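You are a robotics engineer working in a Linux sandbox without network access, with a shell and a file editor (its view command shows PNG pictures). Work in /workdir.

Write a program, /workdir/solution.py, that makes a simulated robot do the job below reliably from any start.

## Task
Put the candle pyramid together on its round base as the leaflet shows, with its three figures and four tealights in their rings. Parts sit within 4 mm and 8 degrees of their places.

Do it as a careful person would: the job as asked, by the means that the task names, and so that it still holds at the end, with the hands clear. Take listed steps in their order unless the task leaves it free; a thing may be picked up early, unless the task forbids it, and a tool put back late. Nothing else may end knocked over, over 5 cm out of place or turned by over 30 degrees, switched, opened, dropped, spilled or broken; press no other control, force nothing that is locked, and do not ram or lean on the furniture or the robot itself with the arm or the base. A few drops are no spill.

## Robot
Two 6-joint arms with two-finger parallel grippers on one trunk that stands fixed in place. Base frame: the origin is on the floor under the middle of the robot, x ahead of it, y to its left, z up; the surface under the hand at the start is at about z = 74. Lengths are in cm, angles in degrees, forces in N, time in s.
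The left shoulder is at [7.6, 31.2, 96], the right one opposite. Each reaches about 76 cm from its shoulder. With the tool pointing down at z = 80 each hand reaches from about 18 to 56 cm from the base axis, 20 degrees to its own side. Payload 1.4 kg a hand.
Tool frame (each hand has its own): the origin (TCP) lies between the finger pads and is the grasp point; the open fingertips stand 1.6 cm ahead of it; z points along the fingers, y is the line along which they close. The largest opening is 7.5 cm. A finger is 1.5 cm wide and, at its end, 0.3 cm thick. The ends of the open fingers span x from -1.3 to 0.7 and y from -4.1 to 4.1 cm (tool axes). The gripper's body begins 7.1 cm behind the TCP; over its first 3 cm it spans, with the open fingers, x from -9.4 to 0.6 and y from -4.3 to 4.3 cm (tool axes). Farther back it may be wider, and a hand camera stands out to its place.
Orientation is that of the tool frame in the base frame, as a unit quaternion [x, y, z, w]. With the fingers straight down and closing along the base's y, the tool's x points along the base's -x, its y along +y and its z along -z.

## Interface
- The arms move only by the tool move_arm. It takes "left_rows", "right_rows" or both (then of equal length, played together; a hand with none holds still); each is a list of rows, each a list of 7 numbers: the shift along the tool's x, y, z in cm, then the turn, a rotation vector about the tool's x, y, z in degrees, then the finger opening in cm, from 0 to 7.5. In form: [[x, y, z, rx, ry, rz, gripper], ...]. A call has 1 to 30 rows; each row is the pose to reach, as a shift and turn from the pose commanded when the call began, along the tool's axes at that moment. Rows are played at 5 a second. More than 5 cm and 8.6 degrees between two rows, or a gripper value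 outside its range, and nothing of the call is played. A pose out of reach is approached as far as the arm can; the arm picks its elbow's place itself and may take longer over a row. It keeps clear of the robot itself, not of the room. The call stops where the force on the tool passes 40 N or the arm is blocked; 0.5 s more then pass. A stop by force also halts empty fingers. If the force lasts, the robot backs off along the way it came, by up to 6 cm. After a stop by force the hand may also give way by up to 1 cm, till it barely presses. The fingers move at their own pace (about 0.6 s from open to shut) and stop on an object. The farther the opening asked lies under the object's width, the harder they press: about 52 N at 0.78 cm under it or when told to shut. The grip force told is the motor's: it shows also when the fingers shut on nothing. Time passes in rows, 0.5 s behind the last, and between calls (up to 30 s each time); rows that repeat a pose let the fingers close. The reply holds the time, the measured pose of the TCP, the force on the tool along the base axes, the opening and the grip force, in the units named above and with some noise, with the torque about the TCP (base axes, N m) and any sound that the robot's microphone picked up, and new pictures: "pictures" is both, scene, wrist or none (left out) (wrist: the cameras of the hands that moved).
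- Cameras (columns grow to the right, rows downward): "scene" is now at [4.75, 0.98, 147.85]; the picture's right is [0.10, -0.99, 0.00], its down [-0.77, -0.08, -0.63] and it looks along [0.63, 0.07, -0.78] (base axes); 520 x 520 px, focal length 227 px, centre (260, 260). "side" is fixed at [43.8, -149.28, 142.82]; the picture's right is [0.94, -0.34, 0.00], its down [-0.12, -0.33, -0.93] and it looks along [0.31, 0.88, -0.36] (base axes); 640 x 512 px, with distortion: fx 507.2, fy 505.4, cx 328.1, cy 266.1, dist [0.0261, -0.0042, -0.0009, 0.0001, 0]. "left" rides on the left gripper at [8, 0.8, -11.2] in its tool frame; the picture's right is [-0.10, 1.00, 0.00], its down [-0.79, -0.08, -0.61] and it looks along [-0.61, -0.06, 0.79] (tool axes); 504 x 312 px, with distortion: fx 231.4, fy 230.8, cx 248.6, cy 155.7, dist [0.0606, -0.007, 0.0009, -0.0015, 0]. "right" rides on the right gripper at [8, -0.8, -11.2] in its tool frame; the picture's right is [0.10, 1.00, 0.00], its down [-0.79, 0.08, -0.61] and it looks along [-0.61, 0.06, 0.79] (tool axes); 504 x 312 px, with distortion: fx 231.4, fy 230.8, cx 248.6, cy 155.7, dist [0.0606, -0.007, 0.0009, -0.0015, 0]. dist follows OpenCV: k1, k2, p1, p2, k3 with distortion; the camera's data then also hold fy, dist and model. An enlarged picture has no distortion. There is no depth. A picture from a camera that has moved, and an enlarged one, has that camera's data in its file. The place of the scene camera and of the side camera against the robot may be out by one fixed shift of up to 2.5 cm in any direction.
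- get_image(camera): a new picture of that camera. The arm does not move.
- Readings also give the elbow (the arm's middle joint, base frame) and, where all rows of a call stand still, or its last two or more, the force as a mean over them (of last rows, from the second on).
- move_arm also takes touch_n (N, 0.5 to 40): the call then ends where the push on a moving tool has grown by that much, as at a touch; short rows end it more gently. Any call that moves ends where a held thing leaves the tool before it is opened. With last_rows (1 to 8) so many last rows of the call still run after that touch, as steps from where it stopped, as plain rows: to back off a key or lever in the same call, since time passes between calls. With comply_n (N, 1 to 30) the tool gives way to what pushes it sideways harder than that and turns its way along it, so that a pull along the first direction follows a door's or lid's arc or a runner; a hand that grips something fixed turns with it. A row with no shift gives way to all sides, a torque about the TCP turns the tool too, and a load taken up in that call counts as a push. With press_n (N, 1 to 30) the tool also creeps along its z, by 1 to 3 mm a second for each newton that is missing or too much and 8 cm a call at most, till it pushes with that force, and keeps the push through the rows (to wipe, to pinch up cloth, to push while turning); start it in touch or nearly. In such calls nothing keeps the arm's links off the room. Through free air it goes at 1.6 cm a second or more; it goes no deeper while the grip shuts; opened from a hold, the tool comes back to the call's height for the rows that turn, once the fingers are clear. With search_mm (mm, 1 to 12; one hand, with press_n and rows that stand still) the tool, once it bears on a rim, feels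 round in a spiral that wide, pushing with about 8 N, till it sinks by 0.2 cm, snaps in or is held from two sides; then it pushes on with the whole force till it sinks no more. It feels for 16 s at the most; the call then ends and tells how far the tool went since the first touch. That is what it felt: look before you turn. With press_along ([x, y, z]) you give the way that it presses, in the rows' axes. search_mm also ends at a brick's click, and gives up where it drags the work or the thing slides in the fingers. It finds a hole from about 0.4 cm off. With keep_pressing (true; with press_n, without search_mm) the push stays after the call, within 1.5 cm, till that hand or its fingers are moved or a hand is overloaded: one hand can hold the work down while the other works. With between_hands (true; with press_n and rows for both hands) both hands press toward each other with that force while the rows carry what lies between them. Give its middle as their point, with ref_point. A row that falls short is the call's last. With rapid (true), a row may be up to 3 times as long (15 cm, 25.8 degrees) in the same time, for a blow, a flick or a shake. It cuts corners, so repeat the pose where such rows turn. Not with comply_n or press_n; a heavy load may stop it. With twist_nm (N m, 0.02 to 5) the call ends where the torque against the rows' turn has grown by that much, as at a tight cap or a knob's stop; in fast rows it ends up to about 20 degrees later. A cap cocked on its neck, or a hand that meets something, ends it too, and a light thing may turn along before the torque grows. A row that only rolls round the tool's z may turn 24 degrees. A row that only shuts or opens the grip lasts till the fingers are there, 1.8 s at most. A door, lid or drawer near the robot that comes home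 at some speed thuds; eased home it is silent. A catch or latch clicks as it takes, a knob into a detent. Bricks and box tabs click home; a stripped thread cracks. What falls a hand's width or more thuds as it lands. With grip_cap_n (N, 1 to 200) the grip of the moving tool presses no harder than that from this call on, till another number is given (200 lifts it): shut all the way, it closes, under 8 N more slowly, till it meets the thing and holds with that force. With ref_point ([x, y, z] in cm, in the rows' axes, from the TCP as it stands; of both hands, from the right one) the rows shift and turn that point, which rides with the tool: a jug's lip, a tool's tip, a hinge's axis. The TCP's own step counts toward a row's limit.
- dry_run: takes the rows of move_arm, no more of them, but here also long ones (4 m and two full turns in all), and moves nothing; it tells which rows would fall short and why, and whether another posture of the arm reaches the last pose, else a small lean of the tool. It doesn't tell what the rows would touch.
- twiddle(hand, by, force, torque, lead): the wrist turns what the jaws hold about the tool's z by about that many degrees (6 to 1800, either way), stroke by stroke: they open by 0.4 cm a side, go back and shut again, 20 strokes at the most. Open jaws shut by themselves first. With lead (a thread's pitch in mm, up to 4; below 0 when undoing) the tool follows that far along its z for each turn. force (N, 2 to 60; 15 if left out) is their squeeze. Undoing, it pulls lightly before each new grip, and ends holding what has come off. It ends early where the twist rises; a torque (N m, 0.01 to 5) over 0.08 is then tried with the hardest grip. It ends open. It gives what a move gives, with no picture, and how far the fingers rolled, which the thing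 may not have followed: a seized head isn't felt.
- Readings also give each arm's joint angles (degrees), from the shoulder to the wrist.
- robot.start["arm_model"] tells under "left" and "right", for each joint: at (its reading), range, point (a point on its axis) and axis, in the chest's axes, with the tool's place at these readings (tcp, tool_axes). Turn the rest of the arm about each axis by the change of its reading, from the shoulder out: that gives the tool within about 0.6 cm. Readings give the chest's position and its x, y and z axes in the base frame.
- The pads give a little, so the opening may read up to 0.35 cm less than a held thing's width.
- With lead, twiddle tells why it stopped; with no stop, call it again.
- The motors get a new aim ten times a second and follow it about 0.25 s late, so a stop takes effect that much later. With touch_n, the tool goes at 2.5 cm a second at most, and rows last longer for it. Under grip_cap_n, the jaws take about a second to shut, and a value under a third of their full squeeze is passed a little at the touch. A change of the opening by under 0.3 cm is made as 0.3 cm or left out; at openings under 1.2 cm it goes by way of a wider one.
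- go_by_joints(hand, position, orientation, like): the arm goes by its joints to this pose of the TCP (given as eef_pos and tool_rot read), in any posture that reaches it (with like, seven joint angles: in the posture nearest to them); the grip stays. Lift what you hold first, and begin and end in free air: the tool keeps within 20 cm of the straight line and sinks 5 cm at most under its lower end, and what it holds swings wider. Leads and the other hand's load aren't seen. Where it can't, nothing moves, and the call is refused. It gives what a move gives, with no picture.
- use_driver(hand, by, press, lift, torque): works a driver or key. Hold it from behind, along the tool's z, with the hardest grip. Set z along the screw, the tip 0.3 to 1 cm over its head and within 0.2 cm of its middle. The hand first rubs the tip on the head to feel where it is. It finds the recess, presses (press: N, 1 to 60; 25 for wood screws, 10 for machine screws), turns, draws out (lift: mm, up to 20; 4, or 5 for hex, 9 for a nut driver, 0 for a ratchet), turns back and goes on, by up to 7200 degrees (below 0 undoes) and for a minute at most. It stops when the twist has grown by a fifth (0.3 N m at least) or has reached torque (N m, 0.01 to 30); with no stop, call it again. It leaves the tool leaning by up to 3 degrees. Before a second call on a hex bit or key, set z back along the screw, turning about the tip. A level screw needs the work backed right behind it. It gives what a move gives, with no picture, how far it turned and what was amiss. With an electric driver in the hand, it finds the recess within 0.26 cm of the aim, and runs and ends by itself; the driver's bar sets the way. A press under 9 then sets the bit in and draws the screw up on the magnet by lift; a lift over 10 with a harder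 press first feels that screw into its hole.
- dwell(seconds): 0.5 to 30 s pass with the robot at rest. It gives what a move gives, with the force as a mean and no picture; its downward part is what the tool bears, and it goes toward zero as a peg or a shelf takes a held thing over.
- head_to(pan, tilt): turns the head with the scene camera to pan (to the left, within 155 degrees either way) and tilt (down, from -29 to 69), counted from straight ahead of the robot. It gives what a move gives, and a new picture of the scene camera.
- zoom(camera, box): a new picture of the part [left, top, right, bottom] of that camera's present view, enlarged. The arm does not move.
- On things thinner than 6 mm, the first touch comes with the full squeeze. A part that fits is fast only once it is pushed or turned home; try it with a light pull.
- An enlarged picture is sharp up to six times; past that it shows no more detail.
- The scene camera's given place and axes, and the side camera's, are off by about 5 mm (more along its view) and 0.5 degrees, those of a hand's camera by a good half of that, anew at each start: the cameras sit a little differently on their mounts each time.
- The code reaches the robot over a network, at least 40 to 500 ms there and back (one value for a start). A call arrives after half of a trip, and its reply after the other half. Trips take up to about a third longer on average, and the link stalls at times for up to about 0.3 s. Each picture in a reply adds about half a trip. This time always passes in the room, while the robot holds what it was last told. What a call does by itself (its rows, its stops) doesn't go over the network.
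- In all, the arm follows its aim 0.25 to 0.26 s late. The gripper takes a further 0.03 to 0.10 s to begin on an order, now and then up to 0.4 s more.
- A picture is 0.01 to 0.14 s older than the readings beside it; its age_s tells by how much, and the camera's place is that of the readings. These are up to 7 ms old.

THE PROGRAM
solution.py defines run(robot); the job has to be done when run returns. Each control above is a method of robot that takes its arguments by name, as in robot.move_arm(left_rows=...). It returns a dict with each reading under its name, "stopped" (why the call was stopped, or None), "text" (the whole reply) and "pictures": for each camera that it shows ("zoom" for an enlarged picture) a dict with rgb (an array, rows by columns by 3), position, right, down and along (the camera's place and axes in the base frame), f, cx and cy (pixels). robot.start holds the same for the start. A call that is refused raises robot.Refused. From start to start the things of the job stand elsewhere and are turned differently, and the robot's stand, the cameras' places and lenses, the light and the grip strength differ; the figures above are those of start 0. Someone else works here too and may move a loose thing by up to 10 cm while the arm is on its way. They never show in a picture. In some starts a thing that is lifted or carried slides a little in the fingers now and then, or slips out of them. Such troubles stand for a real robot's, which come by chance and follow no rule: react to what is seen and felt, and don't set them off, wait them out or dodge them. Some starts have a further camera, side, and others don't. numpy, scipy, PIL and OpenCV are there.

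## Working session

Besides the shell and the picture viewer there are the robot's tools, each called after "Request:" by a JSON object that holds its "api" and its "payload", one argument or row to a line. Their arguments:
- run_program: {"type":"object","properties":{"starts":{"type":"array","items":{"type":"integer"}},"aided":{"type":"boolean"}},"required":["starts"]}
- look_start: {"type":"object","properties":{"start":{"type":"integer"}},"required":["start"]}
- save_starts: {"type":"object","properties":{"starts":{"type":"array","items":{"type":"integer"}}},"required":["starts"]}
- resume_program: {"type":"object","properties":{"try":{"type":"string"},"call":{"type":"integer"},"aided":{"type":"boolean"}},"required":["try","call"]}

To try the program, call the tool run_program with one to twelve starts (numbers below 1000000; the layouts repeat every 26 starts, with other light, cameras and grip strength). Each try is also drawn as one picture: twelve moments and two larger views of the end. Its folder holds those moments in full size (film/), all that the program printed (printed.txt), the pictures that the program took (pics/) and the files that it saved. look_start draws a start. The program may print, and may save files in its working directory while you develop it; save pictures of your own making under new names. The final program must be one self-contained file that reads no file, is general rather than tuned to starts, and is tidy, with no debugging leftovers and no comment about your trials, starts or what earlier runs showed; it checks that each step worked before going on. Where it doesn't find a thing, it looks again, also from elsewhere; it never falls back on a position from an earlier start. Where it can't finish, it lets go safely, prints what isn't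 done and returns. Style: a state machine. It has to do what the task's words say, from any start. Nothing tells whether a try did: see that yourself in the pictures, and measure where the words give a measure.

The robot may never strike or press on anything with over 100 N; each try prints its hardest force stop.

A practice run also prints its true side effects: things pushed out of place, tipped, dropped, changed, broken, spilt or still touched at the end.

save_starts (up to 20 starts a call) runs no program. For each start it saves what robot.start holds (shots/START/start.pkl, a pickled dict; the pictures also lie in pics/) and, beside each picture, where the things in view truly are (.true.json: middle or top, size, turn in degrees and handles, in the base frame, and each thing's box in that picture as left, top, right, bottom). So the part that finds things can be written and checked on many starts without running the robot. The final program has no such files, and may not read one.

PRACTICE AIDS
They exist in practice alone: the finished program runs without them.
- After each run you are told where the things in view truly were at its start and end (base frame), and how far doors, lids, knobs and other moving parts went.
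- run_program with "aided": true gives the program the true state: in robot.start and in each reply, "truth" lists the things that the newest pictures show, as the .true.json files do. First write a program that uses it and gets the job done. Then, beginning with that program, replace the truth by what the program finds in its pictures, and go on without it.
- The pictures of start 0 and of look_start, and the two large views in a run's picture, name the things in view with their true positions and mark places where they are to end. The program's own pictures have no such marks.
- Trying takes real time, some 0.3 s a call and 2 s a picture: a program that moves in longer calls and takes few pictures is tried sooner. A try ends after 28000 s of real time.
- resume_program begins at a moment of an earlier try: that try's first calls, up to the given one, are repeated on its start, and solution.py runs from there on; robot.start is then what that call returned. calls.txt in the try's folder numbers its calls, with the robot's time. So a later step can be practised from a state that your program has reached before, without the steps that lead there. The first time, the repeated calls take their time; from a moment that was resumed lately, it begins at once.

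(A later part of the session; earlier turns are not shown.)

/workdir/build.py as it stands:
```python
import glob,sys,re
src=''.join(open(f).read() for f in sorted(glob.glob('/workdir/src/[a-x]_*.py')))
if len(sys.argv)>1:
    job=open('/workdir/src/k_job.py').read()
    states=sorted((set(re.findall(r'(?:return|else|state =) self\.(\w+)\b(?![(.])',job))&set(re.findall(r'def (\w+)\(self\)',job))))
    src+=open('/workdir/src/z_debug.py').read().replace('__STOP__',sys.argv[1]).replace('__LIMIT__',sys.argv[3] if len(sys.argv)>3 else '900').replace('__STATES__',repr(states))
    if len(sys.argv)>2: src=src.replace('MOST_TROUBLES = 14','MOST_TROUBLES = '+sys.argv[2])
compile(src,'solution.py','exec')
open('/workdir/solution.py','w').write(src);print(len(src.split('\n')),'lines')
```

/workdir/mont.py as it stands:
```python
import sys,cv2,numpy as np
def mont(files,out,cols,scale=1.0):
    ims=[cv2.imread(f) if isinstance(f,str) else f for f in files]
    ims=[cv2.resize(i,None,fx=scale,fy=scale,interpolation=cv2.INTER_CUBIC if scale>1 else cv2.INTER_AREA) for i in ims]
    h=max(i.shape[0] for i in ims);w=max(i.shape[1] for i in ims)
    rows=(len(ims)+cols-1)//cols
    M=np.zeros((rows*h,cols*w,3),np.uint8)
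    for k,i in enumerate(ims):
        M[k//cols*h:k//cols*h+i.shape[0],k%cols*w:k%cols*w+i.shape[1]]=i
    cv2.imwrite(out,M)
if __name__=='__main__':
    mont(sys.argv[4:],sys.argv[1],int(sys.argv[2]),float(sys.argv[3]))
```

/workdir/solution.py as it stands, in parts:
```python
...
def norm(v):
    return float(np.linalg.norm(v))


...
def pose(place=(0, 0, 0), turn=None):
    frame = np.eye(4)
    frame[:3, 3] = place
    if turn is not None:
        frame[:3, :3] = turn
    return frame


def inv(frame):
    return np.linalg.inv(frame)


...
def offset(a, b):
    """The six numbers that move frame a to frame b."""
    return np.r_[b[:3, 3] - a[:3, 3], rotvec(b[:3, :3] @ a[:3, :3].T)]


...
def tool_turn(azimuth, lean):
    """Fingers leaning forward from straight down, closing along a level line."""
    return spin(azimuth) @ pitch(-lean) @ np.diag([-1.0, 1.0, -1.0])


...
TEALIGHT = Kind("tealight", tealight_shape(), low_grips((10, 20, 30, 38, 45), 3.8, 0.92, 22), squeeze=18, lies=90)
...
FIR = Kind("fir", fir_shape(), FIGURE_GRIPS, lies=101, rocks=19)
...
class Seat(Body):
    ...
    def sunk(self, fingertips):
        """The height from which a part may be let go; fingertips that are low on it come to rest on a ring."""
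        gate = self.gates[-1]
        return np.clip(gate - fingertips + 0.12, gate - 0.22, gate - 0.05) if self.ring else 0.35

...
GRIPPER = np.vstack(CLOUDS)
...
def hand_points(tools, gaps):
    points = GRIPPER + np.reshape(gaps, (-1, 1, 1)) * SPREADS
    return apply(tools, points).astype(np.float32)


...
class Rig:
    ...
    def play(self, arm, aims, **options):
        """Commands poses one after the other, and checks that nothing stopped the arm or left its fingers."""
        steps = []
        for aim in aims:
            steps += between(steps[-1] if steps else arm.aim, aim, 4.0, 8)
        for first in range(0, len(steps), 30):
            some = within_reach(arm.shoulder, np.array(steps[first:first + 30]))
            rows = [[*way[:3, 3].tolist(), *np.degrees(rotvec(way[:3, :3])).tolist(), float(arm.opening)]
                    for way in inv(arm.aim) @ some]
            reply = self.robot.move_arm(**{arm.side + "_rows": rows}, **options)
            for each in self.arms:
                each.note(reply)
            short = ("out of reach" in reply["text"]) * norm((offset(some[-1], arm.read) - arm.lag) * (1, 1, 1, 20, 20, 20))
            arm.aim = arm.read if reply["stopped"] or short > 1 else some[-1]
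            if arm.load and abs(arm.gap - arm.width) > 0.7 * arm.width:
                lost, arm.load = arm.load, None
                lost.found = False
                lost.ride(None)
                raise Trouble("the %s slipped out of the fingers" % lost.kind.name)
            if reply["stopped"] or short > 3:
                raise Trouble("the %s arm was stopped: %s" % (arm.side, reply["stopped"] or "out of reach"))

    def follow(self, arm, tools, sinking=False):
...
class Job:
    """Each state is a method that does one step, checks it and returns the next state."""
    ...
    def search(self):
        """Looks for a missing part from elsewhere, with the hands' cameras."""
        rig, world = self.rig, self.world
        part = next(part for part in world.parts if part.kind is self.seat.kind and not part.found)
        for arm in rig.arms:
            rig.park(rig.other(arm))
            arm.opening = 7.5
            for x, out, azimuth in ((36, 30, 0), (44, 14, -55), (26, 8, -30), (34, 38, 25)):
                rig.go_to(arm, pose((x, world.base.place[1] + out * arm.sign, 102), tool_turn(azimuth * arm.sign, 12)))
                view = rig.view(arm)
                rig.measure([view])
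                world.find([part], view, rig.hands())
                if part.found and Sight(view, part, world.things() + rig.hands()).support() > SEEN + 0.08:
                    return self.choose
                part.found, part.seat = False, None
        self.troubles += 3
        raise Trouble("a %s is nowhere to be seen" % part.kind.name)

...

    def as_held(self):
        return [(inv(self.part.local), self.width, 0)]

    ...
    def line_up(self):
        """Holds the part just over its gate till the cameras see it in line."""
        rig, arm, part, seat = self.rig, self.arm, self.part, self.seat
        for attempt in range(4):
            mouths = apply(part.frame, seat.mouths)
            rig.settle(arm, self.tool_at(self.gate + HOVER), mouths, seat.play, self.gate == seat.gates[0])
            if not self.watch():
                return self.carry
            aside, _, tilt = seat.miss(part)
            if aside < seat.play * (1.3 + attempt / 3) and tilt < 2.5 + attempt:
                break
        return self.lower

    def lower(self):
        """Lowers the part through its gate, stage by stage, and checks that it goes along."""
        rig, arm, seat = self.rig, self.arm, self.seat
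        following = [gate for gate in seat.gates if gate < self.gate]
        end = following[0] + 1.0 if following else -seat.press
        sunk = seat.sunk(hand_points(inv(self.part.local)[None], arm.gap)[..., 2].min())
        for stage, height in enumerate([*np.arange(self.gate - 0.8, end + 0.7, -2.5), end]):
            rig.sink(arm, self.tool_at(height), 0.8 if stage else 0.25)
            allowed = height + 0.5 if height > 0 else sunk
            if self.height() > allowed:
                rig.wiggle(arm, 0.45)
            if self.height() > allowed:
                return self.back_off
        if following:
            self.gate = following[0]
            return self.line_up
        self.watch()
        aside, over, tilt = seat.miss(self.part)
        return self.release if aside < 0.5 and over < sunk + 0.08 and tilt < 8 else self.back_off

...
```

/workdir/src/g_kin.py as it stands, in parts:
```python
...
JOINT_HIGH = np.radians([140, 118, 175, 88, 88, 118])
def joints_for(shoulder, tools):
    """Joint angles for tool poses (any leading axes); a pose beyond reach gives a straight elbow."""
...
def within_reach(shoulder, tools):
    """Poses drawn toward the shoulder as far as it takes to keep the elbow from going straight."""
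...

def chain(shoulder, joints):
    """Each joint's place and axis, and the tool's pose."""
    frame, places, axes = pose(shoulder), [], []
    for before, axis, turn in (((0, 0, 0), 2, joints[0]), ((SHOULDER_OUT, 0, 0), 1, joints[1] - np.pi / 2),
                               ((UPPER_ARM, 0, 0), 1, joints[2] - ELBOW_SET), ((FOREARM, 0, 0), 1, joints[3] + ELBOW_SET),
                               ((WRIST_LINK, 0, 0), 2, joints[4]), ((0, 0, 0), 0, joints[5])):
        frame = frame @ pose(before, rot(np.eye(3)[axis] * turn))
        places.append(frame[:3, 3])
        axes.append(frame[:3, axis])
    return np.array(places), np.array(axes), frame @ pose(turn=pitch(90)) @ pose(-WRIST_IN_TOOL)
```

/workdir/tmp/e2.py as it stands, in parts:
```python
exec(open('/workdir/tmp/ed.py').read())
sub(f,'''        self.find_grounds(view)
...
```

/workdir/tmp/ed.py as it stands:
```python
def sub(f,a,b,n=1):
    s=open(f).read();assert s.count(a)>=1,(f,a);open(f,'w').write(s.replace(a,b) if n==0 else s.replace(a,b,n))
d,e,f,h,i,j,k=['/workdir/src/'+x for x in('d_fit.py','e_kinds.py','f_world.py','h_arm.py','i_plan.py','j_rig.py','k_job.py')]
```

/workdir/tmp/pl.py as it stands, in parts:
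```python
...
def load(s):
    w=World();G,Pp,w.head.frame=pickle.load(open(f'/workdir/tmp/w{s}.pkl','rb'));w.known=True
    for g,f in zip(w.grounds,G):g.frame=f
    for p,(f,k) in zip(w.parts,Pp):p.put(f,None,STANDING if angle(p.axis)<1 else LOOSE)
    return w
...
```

View /workdir/tmp/a.png

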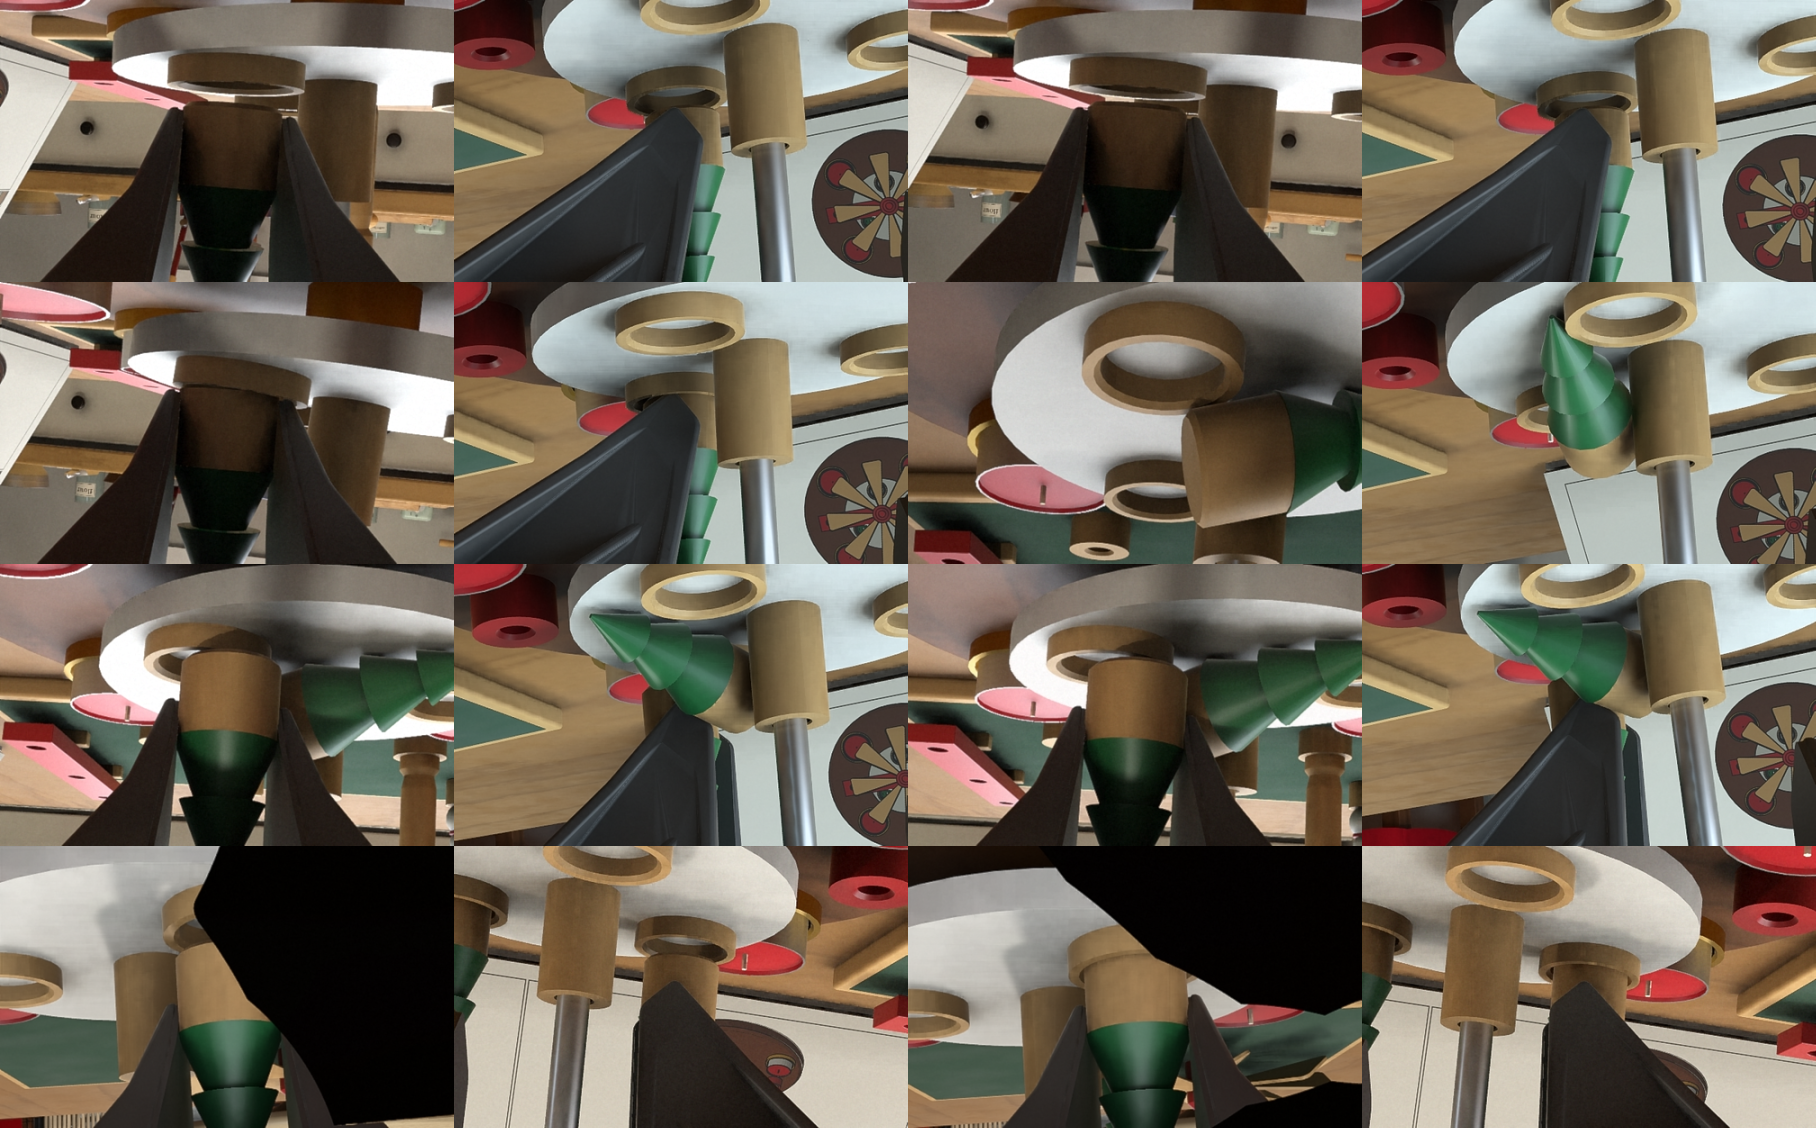

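```bash
cd /workdir && cat > tmp/e3.py <<'E'
exec(open('/workdir/tmp/ed.py').read())
sub('/workdir/src/g_kin.py','''def chain(shoulder, joints):''','''def within_limits(shoulder, tools):
    """Poses leant about the tool's point as far as it takes to keep the wrist off its stops."""
    tools, limits = tools.copy(), JOINT_HIGH[3:] - np.radians(0.8)
    for tool in tools:
        for _ in range(4):
            joints = joints_for(shoulder, tool)
            if np.all(np.abs(joints[3:]) < limits + 0.002):
                break
            joints[3:] = np.clip(joints[3:], -limits, limits)
            tool[:3, :3] = chain(shoulder, joints)[2][:3, :3]
    return tools


def chain(shoulder, joints):''')
sub(j,"aim, 4.0, 8)","aim, 4.0, 7.5)")
sub(j,"some = within_reach(arm.shoulder, np.array(steps[first:first + 30]))","some = within_limits(arm.shoulder, within_reach(arm.shoulder, np.array(steps[first:first + 30])))")
sub(j,'''            if reply["stopped"] or short > 3:
''','''            if reply["stopped"] or short > 3:
                arm.lag = np.zeros(6)
''')
sub(k,"102), tool_turn(azimuth * arm.sign, 12)","100), tool_turn(azimuth * arm.sign, 16)")
sub(k,'''    def as_held(self):''','''    def fingertips(self):
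        """How far the fingers keep above the held part's foot."""
        return hand_points(inv(self.part.local)[None], self.arm.gap)[..., 2].min()

    def as_held(self):''')
sub(k,"seat.sunk(hand_points(inv(self.part.local)[None], arm.gap)[..., 2].min())","seat.sunk(self.fingertips())")
sub(k,'''            if aside < seat.play * (1.3 + attempt / 3) and tilt < 2.5 + attempt:
                break
''','''            if part.kind.rocks and self.fingertips() < 0.27 and sum(part.failures.values()) < 3:
                print("Trouble: the %s is held too low to go into its ring." % part.kind.name)
                part.failures[arm, self.grip] += 1
                return self.put_aside
            if aside < seat.play * (1.3 + attempt / 3) and tilt < 2.5 + attempt:
                break
''')
sub(k,'''        rig, arm, seat = self.rig, self.arm, self.seat
        following''','''        rig, arm, seat = self.rig, self.arm, self.seat
        following''')
E
python tmp/e3.py && python build.py && cat > tmp/jl2.py <<'E'
exec(open('/workdir/solution.py').read())
np.set_printoptions(precision=1,suppress=True,linewidth=200)
sh=np.array([6,30,96.])
for T in (pose((20,52,104),tool_turn(0,-3)),pose((44,17,105),tool_turn(-55,12)),pose((20,52,108),tool_turn(0,0)),pose((40,20,90),tool_turn(-150,10)),pose((40,20,90),tool_turn(0,10))):
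    U=within_limits(sh,T[None])[0];print(np.degrees(joints_for(sh,T)),np.degrees(joints_for(sh,U)),np.degrees(norm(offset(T,U)[3:])).round(1))
print([round(float(hand_points(h[0][None],2.)[...,2].min()),2) for h in FIR.holds])
E
(OMP_NUM_THREADS=1 timeout 40 python tmp/jl2.py > tmp/o1 2>&1 & OMP_NUM_THREADS=1 timeout 60 python tmp/mock.py > tmp/o2 2>&1; wait); cat tmp/o1; tail -3 tmp/o2
```

```text
1895 lines
[48.8  6.3 84.8 90.9  2.3 48.7] [48.8  2.8 88.1 87.2  2.3 48.7] 3.8
[-19.6  35.8  39.4  95.   -6.9  34.8] [-19.6  24.   58.7  79.7  -6.9  34.8] 7.8
[50.1  7.6 73.2 99.3  0.  50.1] [50.1 -3.6 84.6 86.9 -0.  50.1] 12.1
[-18.1  19.7  98.6  68.3  -7.4 132.3] [-19.2  21.7  95.9  68.9  -7.6 116.1] 15.1
[-15.8  20.4  97.9  52.1   2.7 -15.5] [-15.8  20.4  97.9  52.1   2.7 -15.5] 0.0
[0.81, 0.81, 0.81, 0.81, 0.81, 0.12, -2.06, -3.65, -10.49, -13.92]
      left 4 [52.38 33.96 79.61] 4.0
survey None left [59.7  44.97 74.  ] None
0 0
```

```bash
cd /workdir && cat > tmp/e4.py <<'E'
exec(open('/workdir/tmp/ed.py').read())
sub(k,"self.arm.gap)[..., 2].min()\n\n    def as_held","self.arm.gap)[0, GRIPPER[:, 2] > 0, 2].min()\n\n    def as_held")
sub(k,"How far the fingers keep above","How far the fingertips keep above")
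E
python tmp/e4.py && python build.py && cat > tmp/jl3.py <<'E'
exec(open('/workdir/solution.py').read())
class A: gap=2.
class P: pass
j=Job.__new__(Job);j.arm=A;j.part=P;o=[]
for h in FIR.holds+TEALIGHT.holds:
    P.local=inv(h[0]);o.append(round(float(j.fingertips()),2))
print(o)
E
OMP_NUM_THREADS=1 timeout 40 python tmp/jl3.py; cp solution.py old/final_v8.py
```

```text
1895 lines
[0.81, 0.81, 0.81, 0.81, 0.81, 0.81, 0.81, 0.81, 0.71, -0.32, 0.94, 0.95, 0.95, 0.95, 0.95]
```

Request:
{"api": "run_program", "payload": {
  "starts": [84,86,57,59]
}}

```text
start 84: the program ran to its end; ended at 1153 s after 575 calls; force stops 0; side effects: none; picture: runs/025_start84/film.png
truly, at the start (base frame, cm): round pyramid base middle [53.1, 3.2, 75.5], turned -91.0 degrees; pyramid spindle middle [59.8, 19.1, 81.7], turned -92.0 degrees; turned pyramid pillar middle [53.8, 19.3, 79.9], turned -92.0 degrees; turned pyramid pillar middle [47.8, 19.5, 79.9], turned -92.0 degrees; red cross beam middle [66.4, 26.9, 76.2], turned -92.0 degrees; white pyramid turntable middle [55.9, 31.8, 76.7], turned -92.0 degrees; turned snowman figure middle [43.5, 30.2, 77.6], turned -92.0 degrees; turned fir figure middle [39.0, 31.4, 76.6], turned 10.0 degrees; turned fir figure middle [47.3, 25.2, 77.6], turned -37.0 degrees; wooden fan wheel middle [59.7, -24.5, 77.6], turned -90.0 degrees; red pyramid tealight middle [43.0, -15.8, 75.8], turned -90.0 degrees; red pyramid tealight middle [43.0, -23.0, 75.8], turned -90.0 degrees; red pyramid tealight middle [44.3, -35.3, 75.3], turned -151.0 degrees; red pyramid tealight middle [50.0, -15.8, 75.8], turned -90.0 degrees; fan wheel board middle [54.5, -23.0, 75.2], turned -90.0 degrees; pillar board middle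 [54.6, 27.3, 75.2], turned -92.0 degrees
truly, at the end (base frame, cm): round pyramid base middle [53.1, 3.2, 75.5], turned -91.0 degrees; pyramid spindle middle [53.1, 3.2, 82.5], turned -123.0 degrees; turned pyramid pillar middle [53.3, 10.8, 80.7], turned -99.0 degrees; turned pyramid pillar middle [53.0, -4.4, 80.7], turned -107.0 degrees; red cross beam middle [53.1, 3.2, 84.9], turned -91.0 degrees; white pyramid turntable middle [53.2, 3.3, 79.3], turned -87.0 degrees; turned snowman figure middle [49.7, 3.1, 80.9], turned -89.0 degrees; turned fir figure middle [54.8, 6.4, 80.9], turned -7.0 degrees; turned fir figure middle [55.1, 0.4, 80.9], turned 19.0 degrees; wooden fan wheel middle [53.2, 3.2, 90.0], turned -45.0 degrees; red pyramid tealight middle [59.1, 8.8, 76.6], turned -61.0 degrees; red pyramid tealight middle [58.8, -2.6, 76.6], turned -75.0 degrees; red pyramid tealight middle [47.2, -2.4, 76.6], turned -59.0 degrees; red pyramid tealight middle [47.5, 9.1, 76.6], turned -61.0 degrees
The tealight is in its place.
The tealight is in its place.
The tealight is in its place.
The tealight is in its place.
The spindle is in its place.
The turntable is in its place.
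The fir is in its place.
Trouble: something on the table has been moved.
The fir is in its place.
The snowman is in its place.
Trouble: something on the table has been moved.
The pillar is in its place.
The pillar is in its place.
Trouble: something on the table has been moved.
Trouble: the cross beam is not where it was.
Trouble: something on the table has been moved.
The cross beam is in its place.
The fan wheel is in its place.

start 86: the program ran to its end; ended at 1230 s after 658 calls; force stops 0; side effects: none; picture: runs/025_start86/film.png
truly, at the start (base frame, cm): round pyramid base middle [52.4, 2.6, 75.5], turned -90.0 degrees; pyramid spindle middle [59.9, 17.8, 81.7], turned -91.0 degrees; turned pyramid pillar middle [53.9, 17.9, 79.9], turned -91.0 degrees; turned pyramid pillar middle [47.9, 18.0, 79.9], turned -91.0 degrees; red cross beam middle [66.3, 25.7, 76.2], turned -91.0 degrees; white pyramid turntable middle [55.8, 30.3, 76.7], turned -91.0 degrees; turned snowman figure middle [47.2, 33.0, 77.6], turned -164.0 degrees; turned fir figure middle [35.4, 38.8, 76.6], turned 150.0 degrees; turned fir figure middle [50.6, 22.0, 77.6], turned -30.0 degrees; wooden fan wheel middle [59.7, -24.5, 77.6], turned -90.0 degrees; red pyramid tealight middle [43.0, -15.8, 75.8], turned -90.0 degrees; red pyramid tealight middle [43.0, -23.0, 75.8], turned -90.0 degrees; red pyramid tealight middle [39.4, -32.0, 75.6], turned -82.0 degrees; red pyramid tealight middle [50.0, -15.8, 75.8], turned -90.0 degrees; fan wheel board middle [54.5, -23.0, 75.2], turned -90.0 degrees; pillar board middle [54.5, 25.9, 75.2], turned -91.0 degrees
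truly, at the end (base frame, cm): round pyramid base middle [52.5, 2.6, 75.5], turned -90.0 degrees; pyramid spindle middle [52.5, 2.6, 82.5], turned -113.0 degrees; turned pyramid pillar middle [52.4, 10.2, 80.7], turned -98.0 degrees; turned pyramid pillar middle [52.5, -5.0, 80.7], turned -109.0 degrees; red cross beam middle [66.3, 25.7, 76.2], turned -91.0 degrees; white pyramid turntable middle [52.5, 2.6, 79.3], turned -91.0 degrees; turned snowman figure middle [49.0, 2.5, 80.9], turned -167.0 degrees; turned fir figure middle [54.2, -0.5, 80.9], turned 167.0 degrees; turned fir figure middle [54.2, 5.5, 80.9], turned -47.0 degrees; wooden fan wheel middle [59.7, -24.5, 77.6], turned -90.0 degrees; red pyramid tealight middle [58.3, 8.4, 76.6], turned -51.0 degrees; red pyramid tealight middle [46.6, 8.4, 76.6], turned -108.0 degrees; red pyramid tealight middle [46.6, -3.2, 76.6], turned -59.0 degrees; red pyramid tealight middle [58.3, -3.2, 76.6], turned -83.0 degrees
The tealight is in its place.
Trouble: the tealight is not where it was.
The tealight is in its place.
The tealight does not sit yet.
The tealight is in its place.
The tealight is in its place.
The spindle is in its place.
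The turntable is in its place.
The fir is in its place.
The fir is in its place.
The snowman is in its place.
Trouble: the pillar or its seat does not show where it should.
Trouble: something on the table has been moved.
The pillar is in its place.
The pillar is in its place.
Trouble: the cross beam is not where it was.
Trouble: the cross beam is not where it was.
Trouble: the cross beam is not where it was.
Trouble: the cross beam is not where it was.
Trouble: the cross beam is not where it was.
Trouble: the cross beam is not where it was.
Trouble: the cross beam is not where it was.
Trouble: the cross beam is not where it was.
Trouble: the cross beam is not where it was.
Trouble: the cross beam is not where it was.
Trouble: the cross beam is not where it was.
Trouble: something on the table has been moved.
Not done: a cross beam is not in its place.
Not done: a fan wheel is not in its place.

start 57: the program ran to its end; ended at 903 s after 534 calls; force stops 0; side effects: none; picture: runs/025_start57/film.png
truly, at the start (base frame, cm): round pyramid base middle [51.5, 7.0, 75.5], turned -90.0 degrees; pyramid spindle middle [59.7, 24.7, 81.7], turned -93.0 degrees; turned pyramid pillar middle [53.7, 25.0, 79.9], turned -93.0 degrees; turned pyramid pillar middle [47.7, 25.3, 79.9], turned -93.0 degrees; red cross beam middle [66.4, 32.4, 76.2], turned -93.0 degrees; white pyramid turntable middle [56.0, 37.4, 76.7], turned -93.0 degrees; turned snowman figure middle [47.7, 36.3, 77.6], turned 92.0 degrees; turned fir figure middle [49.8, 48.4, 76.6], turned -172.0 degrees; turned fir figure middle [43.7, 24.9, 77.6], turned -116.0 degrees; wooden fan wheel middle [61.4, -18.1, 77.7], turned 2.0 degrees; red pyramid tealight middle [43.0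, -10.8, 75.8], turned -90.0 degrees; red pyramid tealight middle [43.0, -18.0, 75.8], turned -90.0 degrees; red pyramid tealight middle [46.4, -29.8, 75.4], turned 21.0 degrees; red pyramid tealight middle [50.0, -10.8, 75.8], turned -90.0 degrees; pillar board middle [54.6, 33.0, 75.2], turned -93.0 degrees
truly, at the end (base frame, cm): round pyramid base middle [51.5, 7.0, 75.5], turned -90.0 degrees; pyramid spindle middle [51.5, 7.0, 82.5], turned -122.0 degrees; turned pyramid pillar middle [51.5, -0.6, 80.8], turned -120.0 degrees; turned pyramid pillar middle [51.5, 14.6, 80.8], turned -112.0 degrees; red cross beam middle [51.6, 7.0, 85.0], turned -90.0 degrees; white pyramid turntable middle [51.6, 7.0, 79.3], turned -93.0 degrees; turned snowman figure middle [48.1, 7.2, 80.9], turned 81.0 degrees; turned fir figure middle [53.5, 10.0, 80.9], turned 53.0 degrees; turned fir figure middle [53.2, 3.9, 80.9], turned -89.0 degrees; wooden fan wheel middle [51.5, 6.9, 90.0], turned 44.0 degrees; red pyramid tealight middle [57.3, 12.9, 76.6], turned -67.0 degrees; red pyramid tealight middle [45.7, 12.8, 76.6], turned -60.0 degrees; red pyramid tealight middle [45.8, 1.2, 76.6], turned 115.0 degrees; red pyramid tealight middle [57.4, 1.2, 76.6], turned -105.0 degrees
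The tealight is in its place.
The tealight does not sit yet.
The tealight is in its place.
The tealight is in its place.
The tealight is in its place.
The spindle is in its place.
The turntable is in its place.
The fir is in its place.
The fir is in its place.
The snowman is in its place.
The pillar is in its place.
The pillar is in its place.
The cross beam is in its place.
The fan wheel is in its place.

start 59: the program ran to its end; ended at 728 s after 439 calls; force stops 0; side effects: none; picture: runs/025_start59/film.png
truly, at the start (base frame, cm): round pyramid base middle [51.5, -3.0, 75.5], turned -90.0 degrees; pyramid spindle middle [60.0, 14.0, 81.7], turned -90.0 degrees; turned pyramid pillar middle [54.0, 14.0, 79.9], turned -90.0 degrees; turned pyramid pillar middle [48.0, 14.0, 79.9], turned -90.0 degrees; red cross beam middle [66.3, 22.0, 76.2], turned -90.0 degrees; white pyramid turntable middle [55.7, 26.5, 76.7], turned -90.0 degrees; turned snowman figure middle [46.5, 28.8, 77.6], turned 169.0 degrees; turned fir figure middle [46.9, 34.5, 76.6], turned -140.0 degrees; turned fir figure middle [47.7, 19.4, 77.6], turned -106.0 degrees; wooden fan wheel middle [59.7, -29.5, 77.6], turned -90.0 degrees; red pyramid tealight middle [43.0, -20.8, 75.8], turned -90.0 degrees; red pyramid tealight middle [43.0, -28.0, 75.8], turned -90.0 degrees; red pyramid tealight middle [46.2, -35.2, 75.8], turned -33.0 degrees; red pyramid tealight middle [50.0, -20.8, 75.8], turned -90.0 degrees; fan wheel board middle [54.5, -28.0, 75.2], turned -90.0 degrees; pillar board middle [54.5, 22.0, 75.2], turned -90.0 degrees
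truly, at the end (base frame, cm): round pyramid base middle [51.5, -3.0, 75.5], turned -90.0 degrees; pyramid spindle middle [51.5, -3.0, 82.5], turned -103.0 degrees; turned pyramid pillar middle [51.5, 4.6, 80.7], turned -98.0 degrees; turned pyramid pillar middle [51.5, -10.6, 80.7], turned -113.0 degrees; red cross beam middle [51.6, -2.9, 84.9], turned -90.0 degrees; white pyramid turntable middle [51.5, -3.0, 79.3], turned -94.0 degrees; turned snowman figure middle [48.0, -2.7, 80.9], turned 163.0 degrees; turned fir figure middle [53.5, -0.1, 80.9], turned 47.0 degrees; turned fir figure middle [53.0, -6.1, 80.9], turned -51.0 degrees; wooden fan wheel middle [51.6, -3.1, 90.0], turned -47.0 degrees; red pyramid tealight middle [45.7, 2.8, 76.6], turned -60.0 degrees; red pyramid tealight middle [57.4, -8.8, 76.6], turned -76.0 degrees; red pyramid tealight middle [57.4, 2.8, 76.6], turned 3.0 degrees; red pyramid tealight middle [45.7, -8.8, 76.6], turned -68.0 degrees
The tealight is in its place.
The tealight is in its place.
The tealight is in its place.
The tealight is in its place.
The spindle is in its place.
The turntable is in its place.
The fir is in its place.
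The fir is in its place.
The snowman is in its place.
The pillar is in its place.
The pillar is in its place.
The cross beam is in its place.
The fan wheel is in its place.
```

```bash
cd /workdir; cat > tmp/ls.py <<'E'
import sys,glob,json
import numpy as np
r=sys.argv[1]
o=[]
for f in sorted(glob.glob(r+'/pics/*.json')):
    j=json.load(open(f))
    if 'position' not in j: continue
    n=f.split('/')[-1][:-5]
    if j['position'][2]>140:
        if 'scene' in n:o.append(n)
        continue
    if 'zoom' in n: continue
    R=np.array([j['right'],j['down'],j['along']]).T@np.array([[-0.10,1,0],[-.79,-.08,-.61],[-.61,-.06,.79]])
    o.append('\n%s %s z%s x%s'%(n,(np.array(j['position'])-R@[8,.8,-11.2]).round(1),R[:,2].round(2),R[:,0].round(2)))
print(r,' '.join(o)[-int(sys.argv[2]):])
E
python tmp/ls.py runs/025_start86 2300; python tmp/ls.py runs/025_start84 1600; python mont.py tmp/a.png 4 0.9 $(ls runs/025_start86/pics/*_left.png | tail -20 | head -8) $(ls runs/025_start84/pics/*_left.png | tail -9 | head -8)
```

```text
runs/025_start86 4 -0.26 -0.72] x[-0.67  0.3  -0.69] 
438_left [50.3 22.2 87.3] z[ 0.21 -0.64 -0.74] x[-0.34  0.66 -0.67] 
441_left [50.6 22.5 77.5] z[ 0.2  -0.64 -0.74] x[-0.36  0.66 -0.66] 
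447_left [54.2  6.6 83.3] z[ 0.   -0.69 -0.73] x[-0.14  0.72 -0.68] 
450_right [40.7  3.8 86.4] z[ 0.73  0.17 -0.66] x[-0.57 -0.38 -0.73] 
470_left [47.2 32.7 82.8] z[ 0.54 -0.01 -0.84] x[-0.84 -0.02 -0.55] 
473_left [47.1 32.9 77.1] z[ 0.55  0.01 -0.83] x[-0.84 -0.02 -0.55] 
478_left [48.5  3.5 83.7] z[ 0.57  0.03 -0.82] x[-0.82  0.03 -0.57] 
482_right [ 50.4 -10.6  86.3] z[-0.06  0.74 -0.66] x[ 0.34 -0.61 -0.72] 
512_left [47.7 18.5 87.5] z[ 0.47 -0.13 -0.87] x[-0.85  0.23 -0.49] 
515_left [48.2 18.5 81.7] z[ 0.48 -0.13 -0.87] x[-0.84  0.23 -0.5 ] 
520_left [52.7 -3.6 87.1] z[ 0.44 -0.23 -0.87] x[-0.76  0.43 -0.5 ] 
523_right [ 48.4 -17.6  85.4] z[ 0.25  0.71 -0.66] x[ 0.07 -0.7  -0.72] 532_scene 
538_left [52.8 -3.4 92.2] z[ 0.44 -0.24 -0.86] x[-0.76  0.42 -0.5 ] 541_scene 
547_left [52.6 -3.3 92.6] z[ 0.44 -0.24 -0.86] x[-0.76  0.42 -0.5 ] 
550_right [ 48.2 -17.7  85.4] z[ 0.25  0.71 -0.66] x[ 0.07 -0.69 -0.72] 
604_left [54.3 18.2 88.6] z[ 0.33 -0.09 -0.94] x[-0.91  0.25 -0.35] 
608_left [54.1 18.3 82.2] z[ 0.33 -0.09 -0.94] x[-0.91  0.25 -0.34] 
613_left [52.4 11.2 85.7] z[ 0.31 -0.12 -0.94] x[-0.88  0.35 -0.33] 
616_right [36.6 -0.2 87.5] z[ 0.6   0.46 -0.65] x[-0.35 -0.58 -0.74] 
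630_left [65.3 31.7 79.6] z[ 0.27  0.01 -0.96] x[0.01 1.   0.01] 633_scene 
638_left [65.4 32.  79.8] z[ 0.27 -0.16 -0.95] x[ 0.05  0.99 -0.16] 640_scene 
645_left [66.  32.4 81.3] z[ 0.32  0.01 -0.95] x[0.   1.   0.01] 647_scene 
652_left [65.7 32.7 80.2] z[ 0.29 -0.17 -0.94] x[ 0.05  0.99 -0.16] 654_scene 
659_left [65.5 31.8 80.1] z[ 0.28  0.01 -0.96] x[0.01 1.   0.01] 661_scene 
666_left [65.8 32.1 80.3] z[ 0.29 -0.16 -0.94] x[ 0.06  0.99 -0.15] 668_scene 
673_left [65.8 32.4 79.7] z[ 0.29  0.01 -0.96] x[0.   1.   0.01] 676_scene 
681_left [65.3 32.5 79.9] z[ 0.27 -0.17 -0.95] x[ 0.05  0.99 -0.16] 683_scene 
688_left [66.4 31.7 81.4] z[ 0.34  0.01 -0.94] x[0.01 1.   0.01] 690_scene 
695_left [65.4 31.7 80. ] z[ 0.27 -0.16 -0.95] x[ 0.05  0.99 -0.15] 697_scene 
702_left [66.1 32.3 81.2] z[ 0.32  0.01 -0.94] x[0.   1.   0.01] 704_scene 
709_left [65.6 32.6 80. ] z[ 0.27 -0.16 -0.95] x[ 0.05  0.99 -0.16]
runs/025_start84   -0.11 -0.85] x[-0.81  0.3  -0.52] 
427_left [48.2 19.6 82.1] z[ 0.52 -0.12 -0.85] x[-0.8   0.3  -0.53] 
432_left [53.2 -3.9 92.6] z[ 0.46 -0.23 -0.85] x[-0.7   0.49 -0.52] 435_scene 
441_left [53.1 -3.6 92.6] z[ 0.46 -0.22 -0.86] x[-0.71  0.5  -0.51] 
444_right [ 45.4 -15.4  86.5] z[ 0.43  0.62 -0.65] x[-0.21 -0.64 -0.75] 
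464_left [54.2 19.5 88.2] z[ 0.36 -0.07 -0.93] x[-0.87  0.34 -0.36] 
467_left [54.1 19.4 82.5] z[ 0.36 -0.07 -0.93] x[-0.87  0.33 -0.37] 
473_left [53.3 10.9 85.9] z[ 0.35 -0.12 -0.93] x[-0.83  0.43 -0.37] 
476_right [36.6  1.5 89. ] z[ 0.65  0.44 -0.61] x[-0.44 -0.44 -0.79] 
499_left [65.8 32.6 81.2] z[ 0.27  0.04 -0.96] x[0.08 1.   0.06] 
501_left [65.  32.9 81.3] z[ 0.31  0.05 -0.95] x[0.08 1.   0.07] 504_scene 
509_left [65.  33.4 81.5] z[ 0.28 -0.12 -0.95] x[ 0.11  0.99 -0.1 ] 
511_left [66.2 32.8 81.4] z[ 0.29 -0.14 -0.95] x[ 0.12  0.99 -0.11] 
513_left [65.6 33.  80.9] z[ 0.29 -0.13 -0.95] x[ 0.13  0.99 -0.1 ] 515_scene 
520_left [65.9 33.5 82. ] z[ 0.3   0.04 -0.95] x[0.07 1.   0.07] 
524_left [66.8 33.3 78. ] z[ 0.3   0.05 -0.95] x[0.07 1.   0.08] 
538_left [54.6 10.5 92.3] z[ 0.32  0.07 -0.94] x[0.06 1.   0.09] 541_scene 
546_left [54.4 10.1 93.4] z[ 0.32  0.06 -0.94] x[0.07 1.   0.08] 
549_right [36.7 -6.6 94.8] z[ 0.65  0.43 -0.62] x[-0.45 -0.45 -0.78] 
592_right [ 59.2 -23.7  85.9] z[ 0.67 -0.02 -0.74] x[-0.74 -0.11 -0.67] 
595_right [ 59.4 -23.9  81.8] z[ 0.67 -0.03 -0.74] x[-0.74 -0.11 -0.67] 
600_right [52.   3.9 96.9] z[ 0.48  0.42 -0.76] x[-0.47 -0.61 -0.64] 
604_left [44.2 12.5 90.5] z[ 0.49 -0.51 -0.71] x[-0.44  0.56 -0.71] 625_scene
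```

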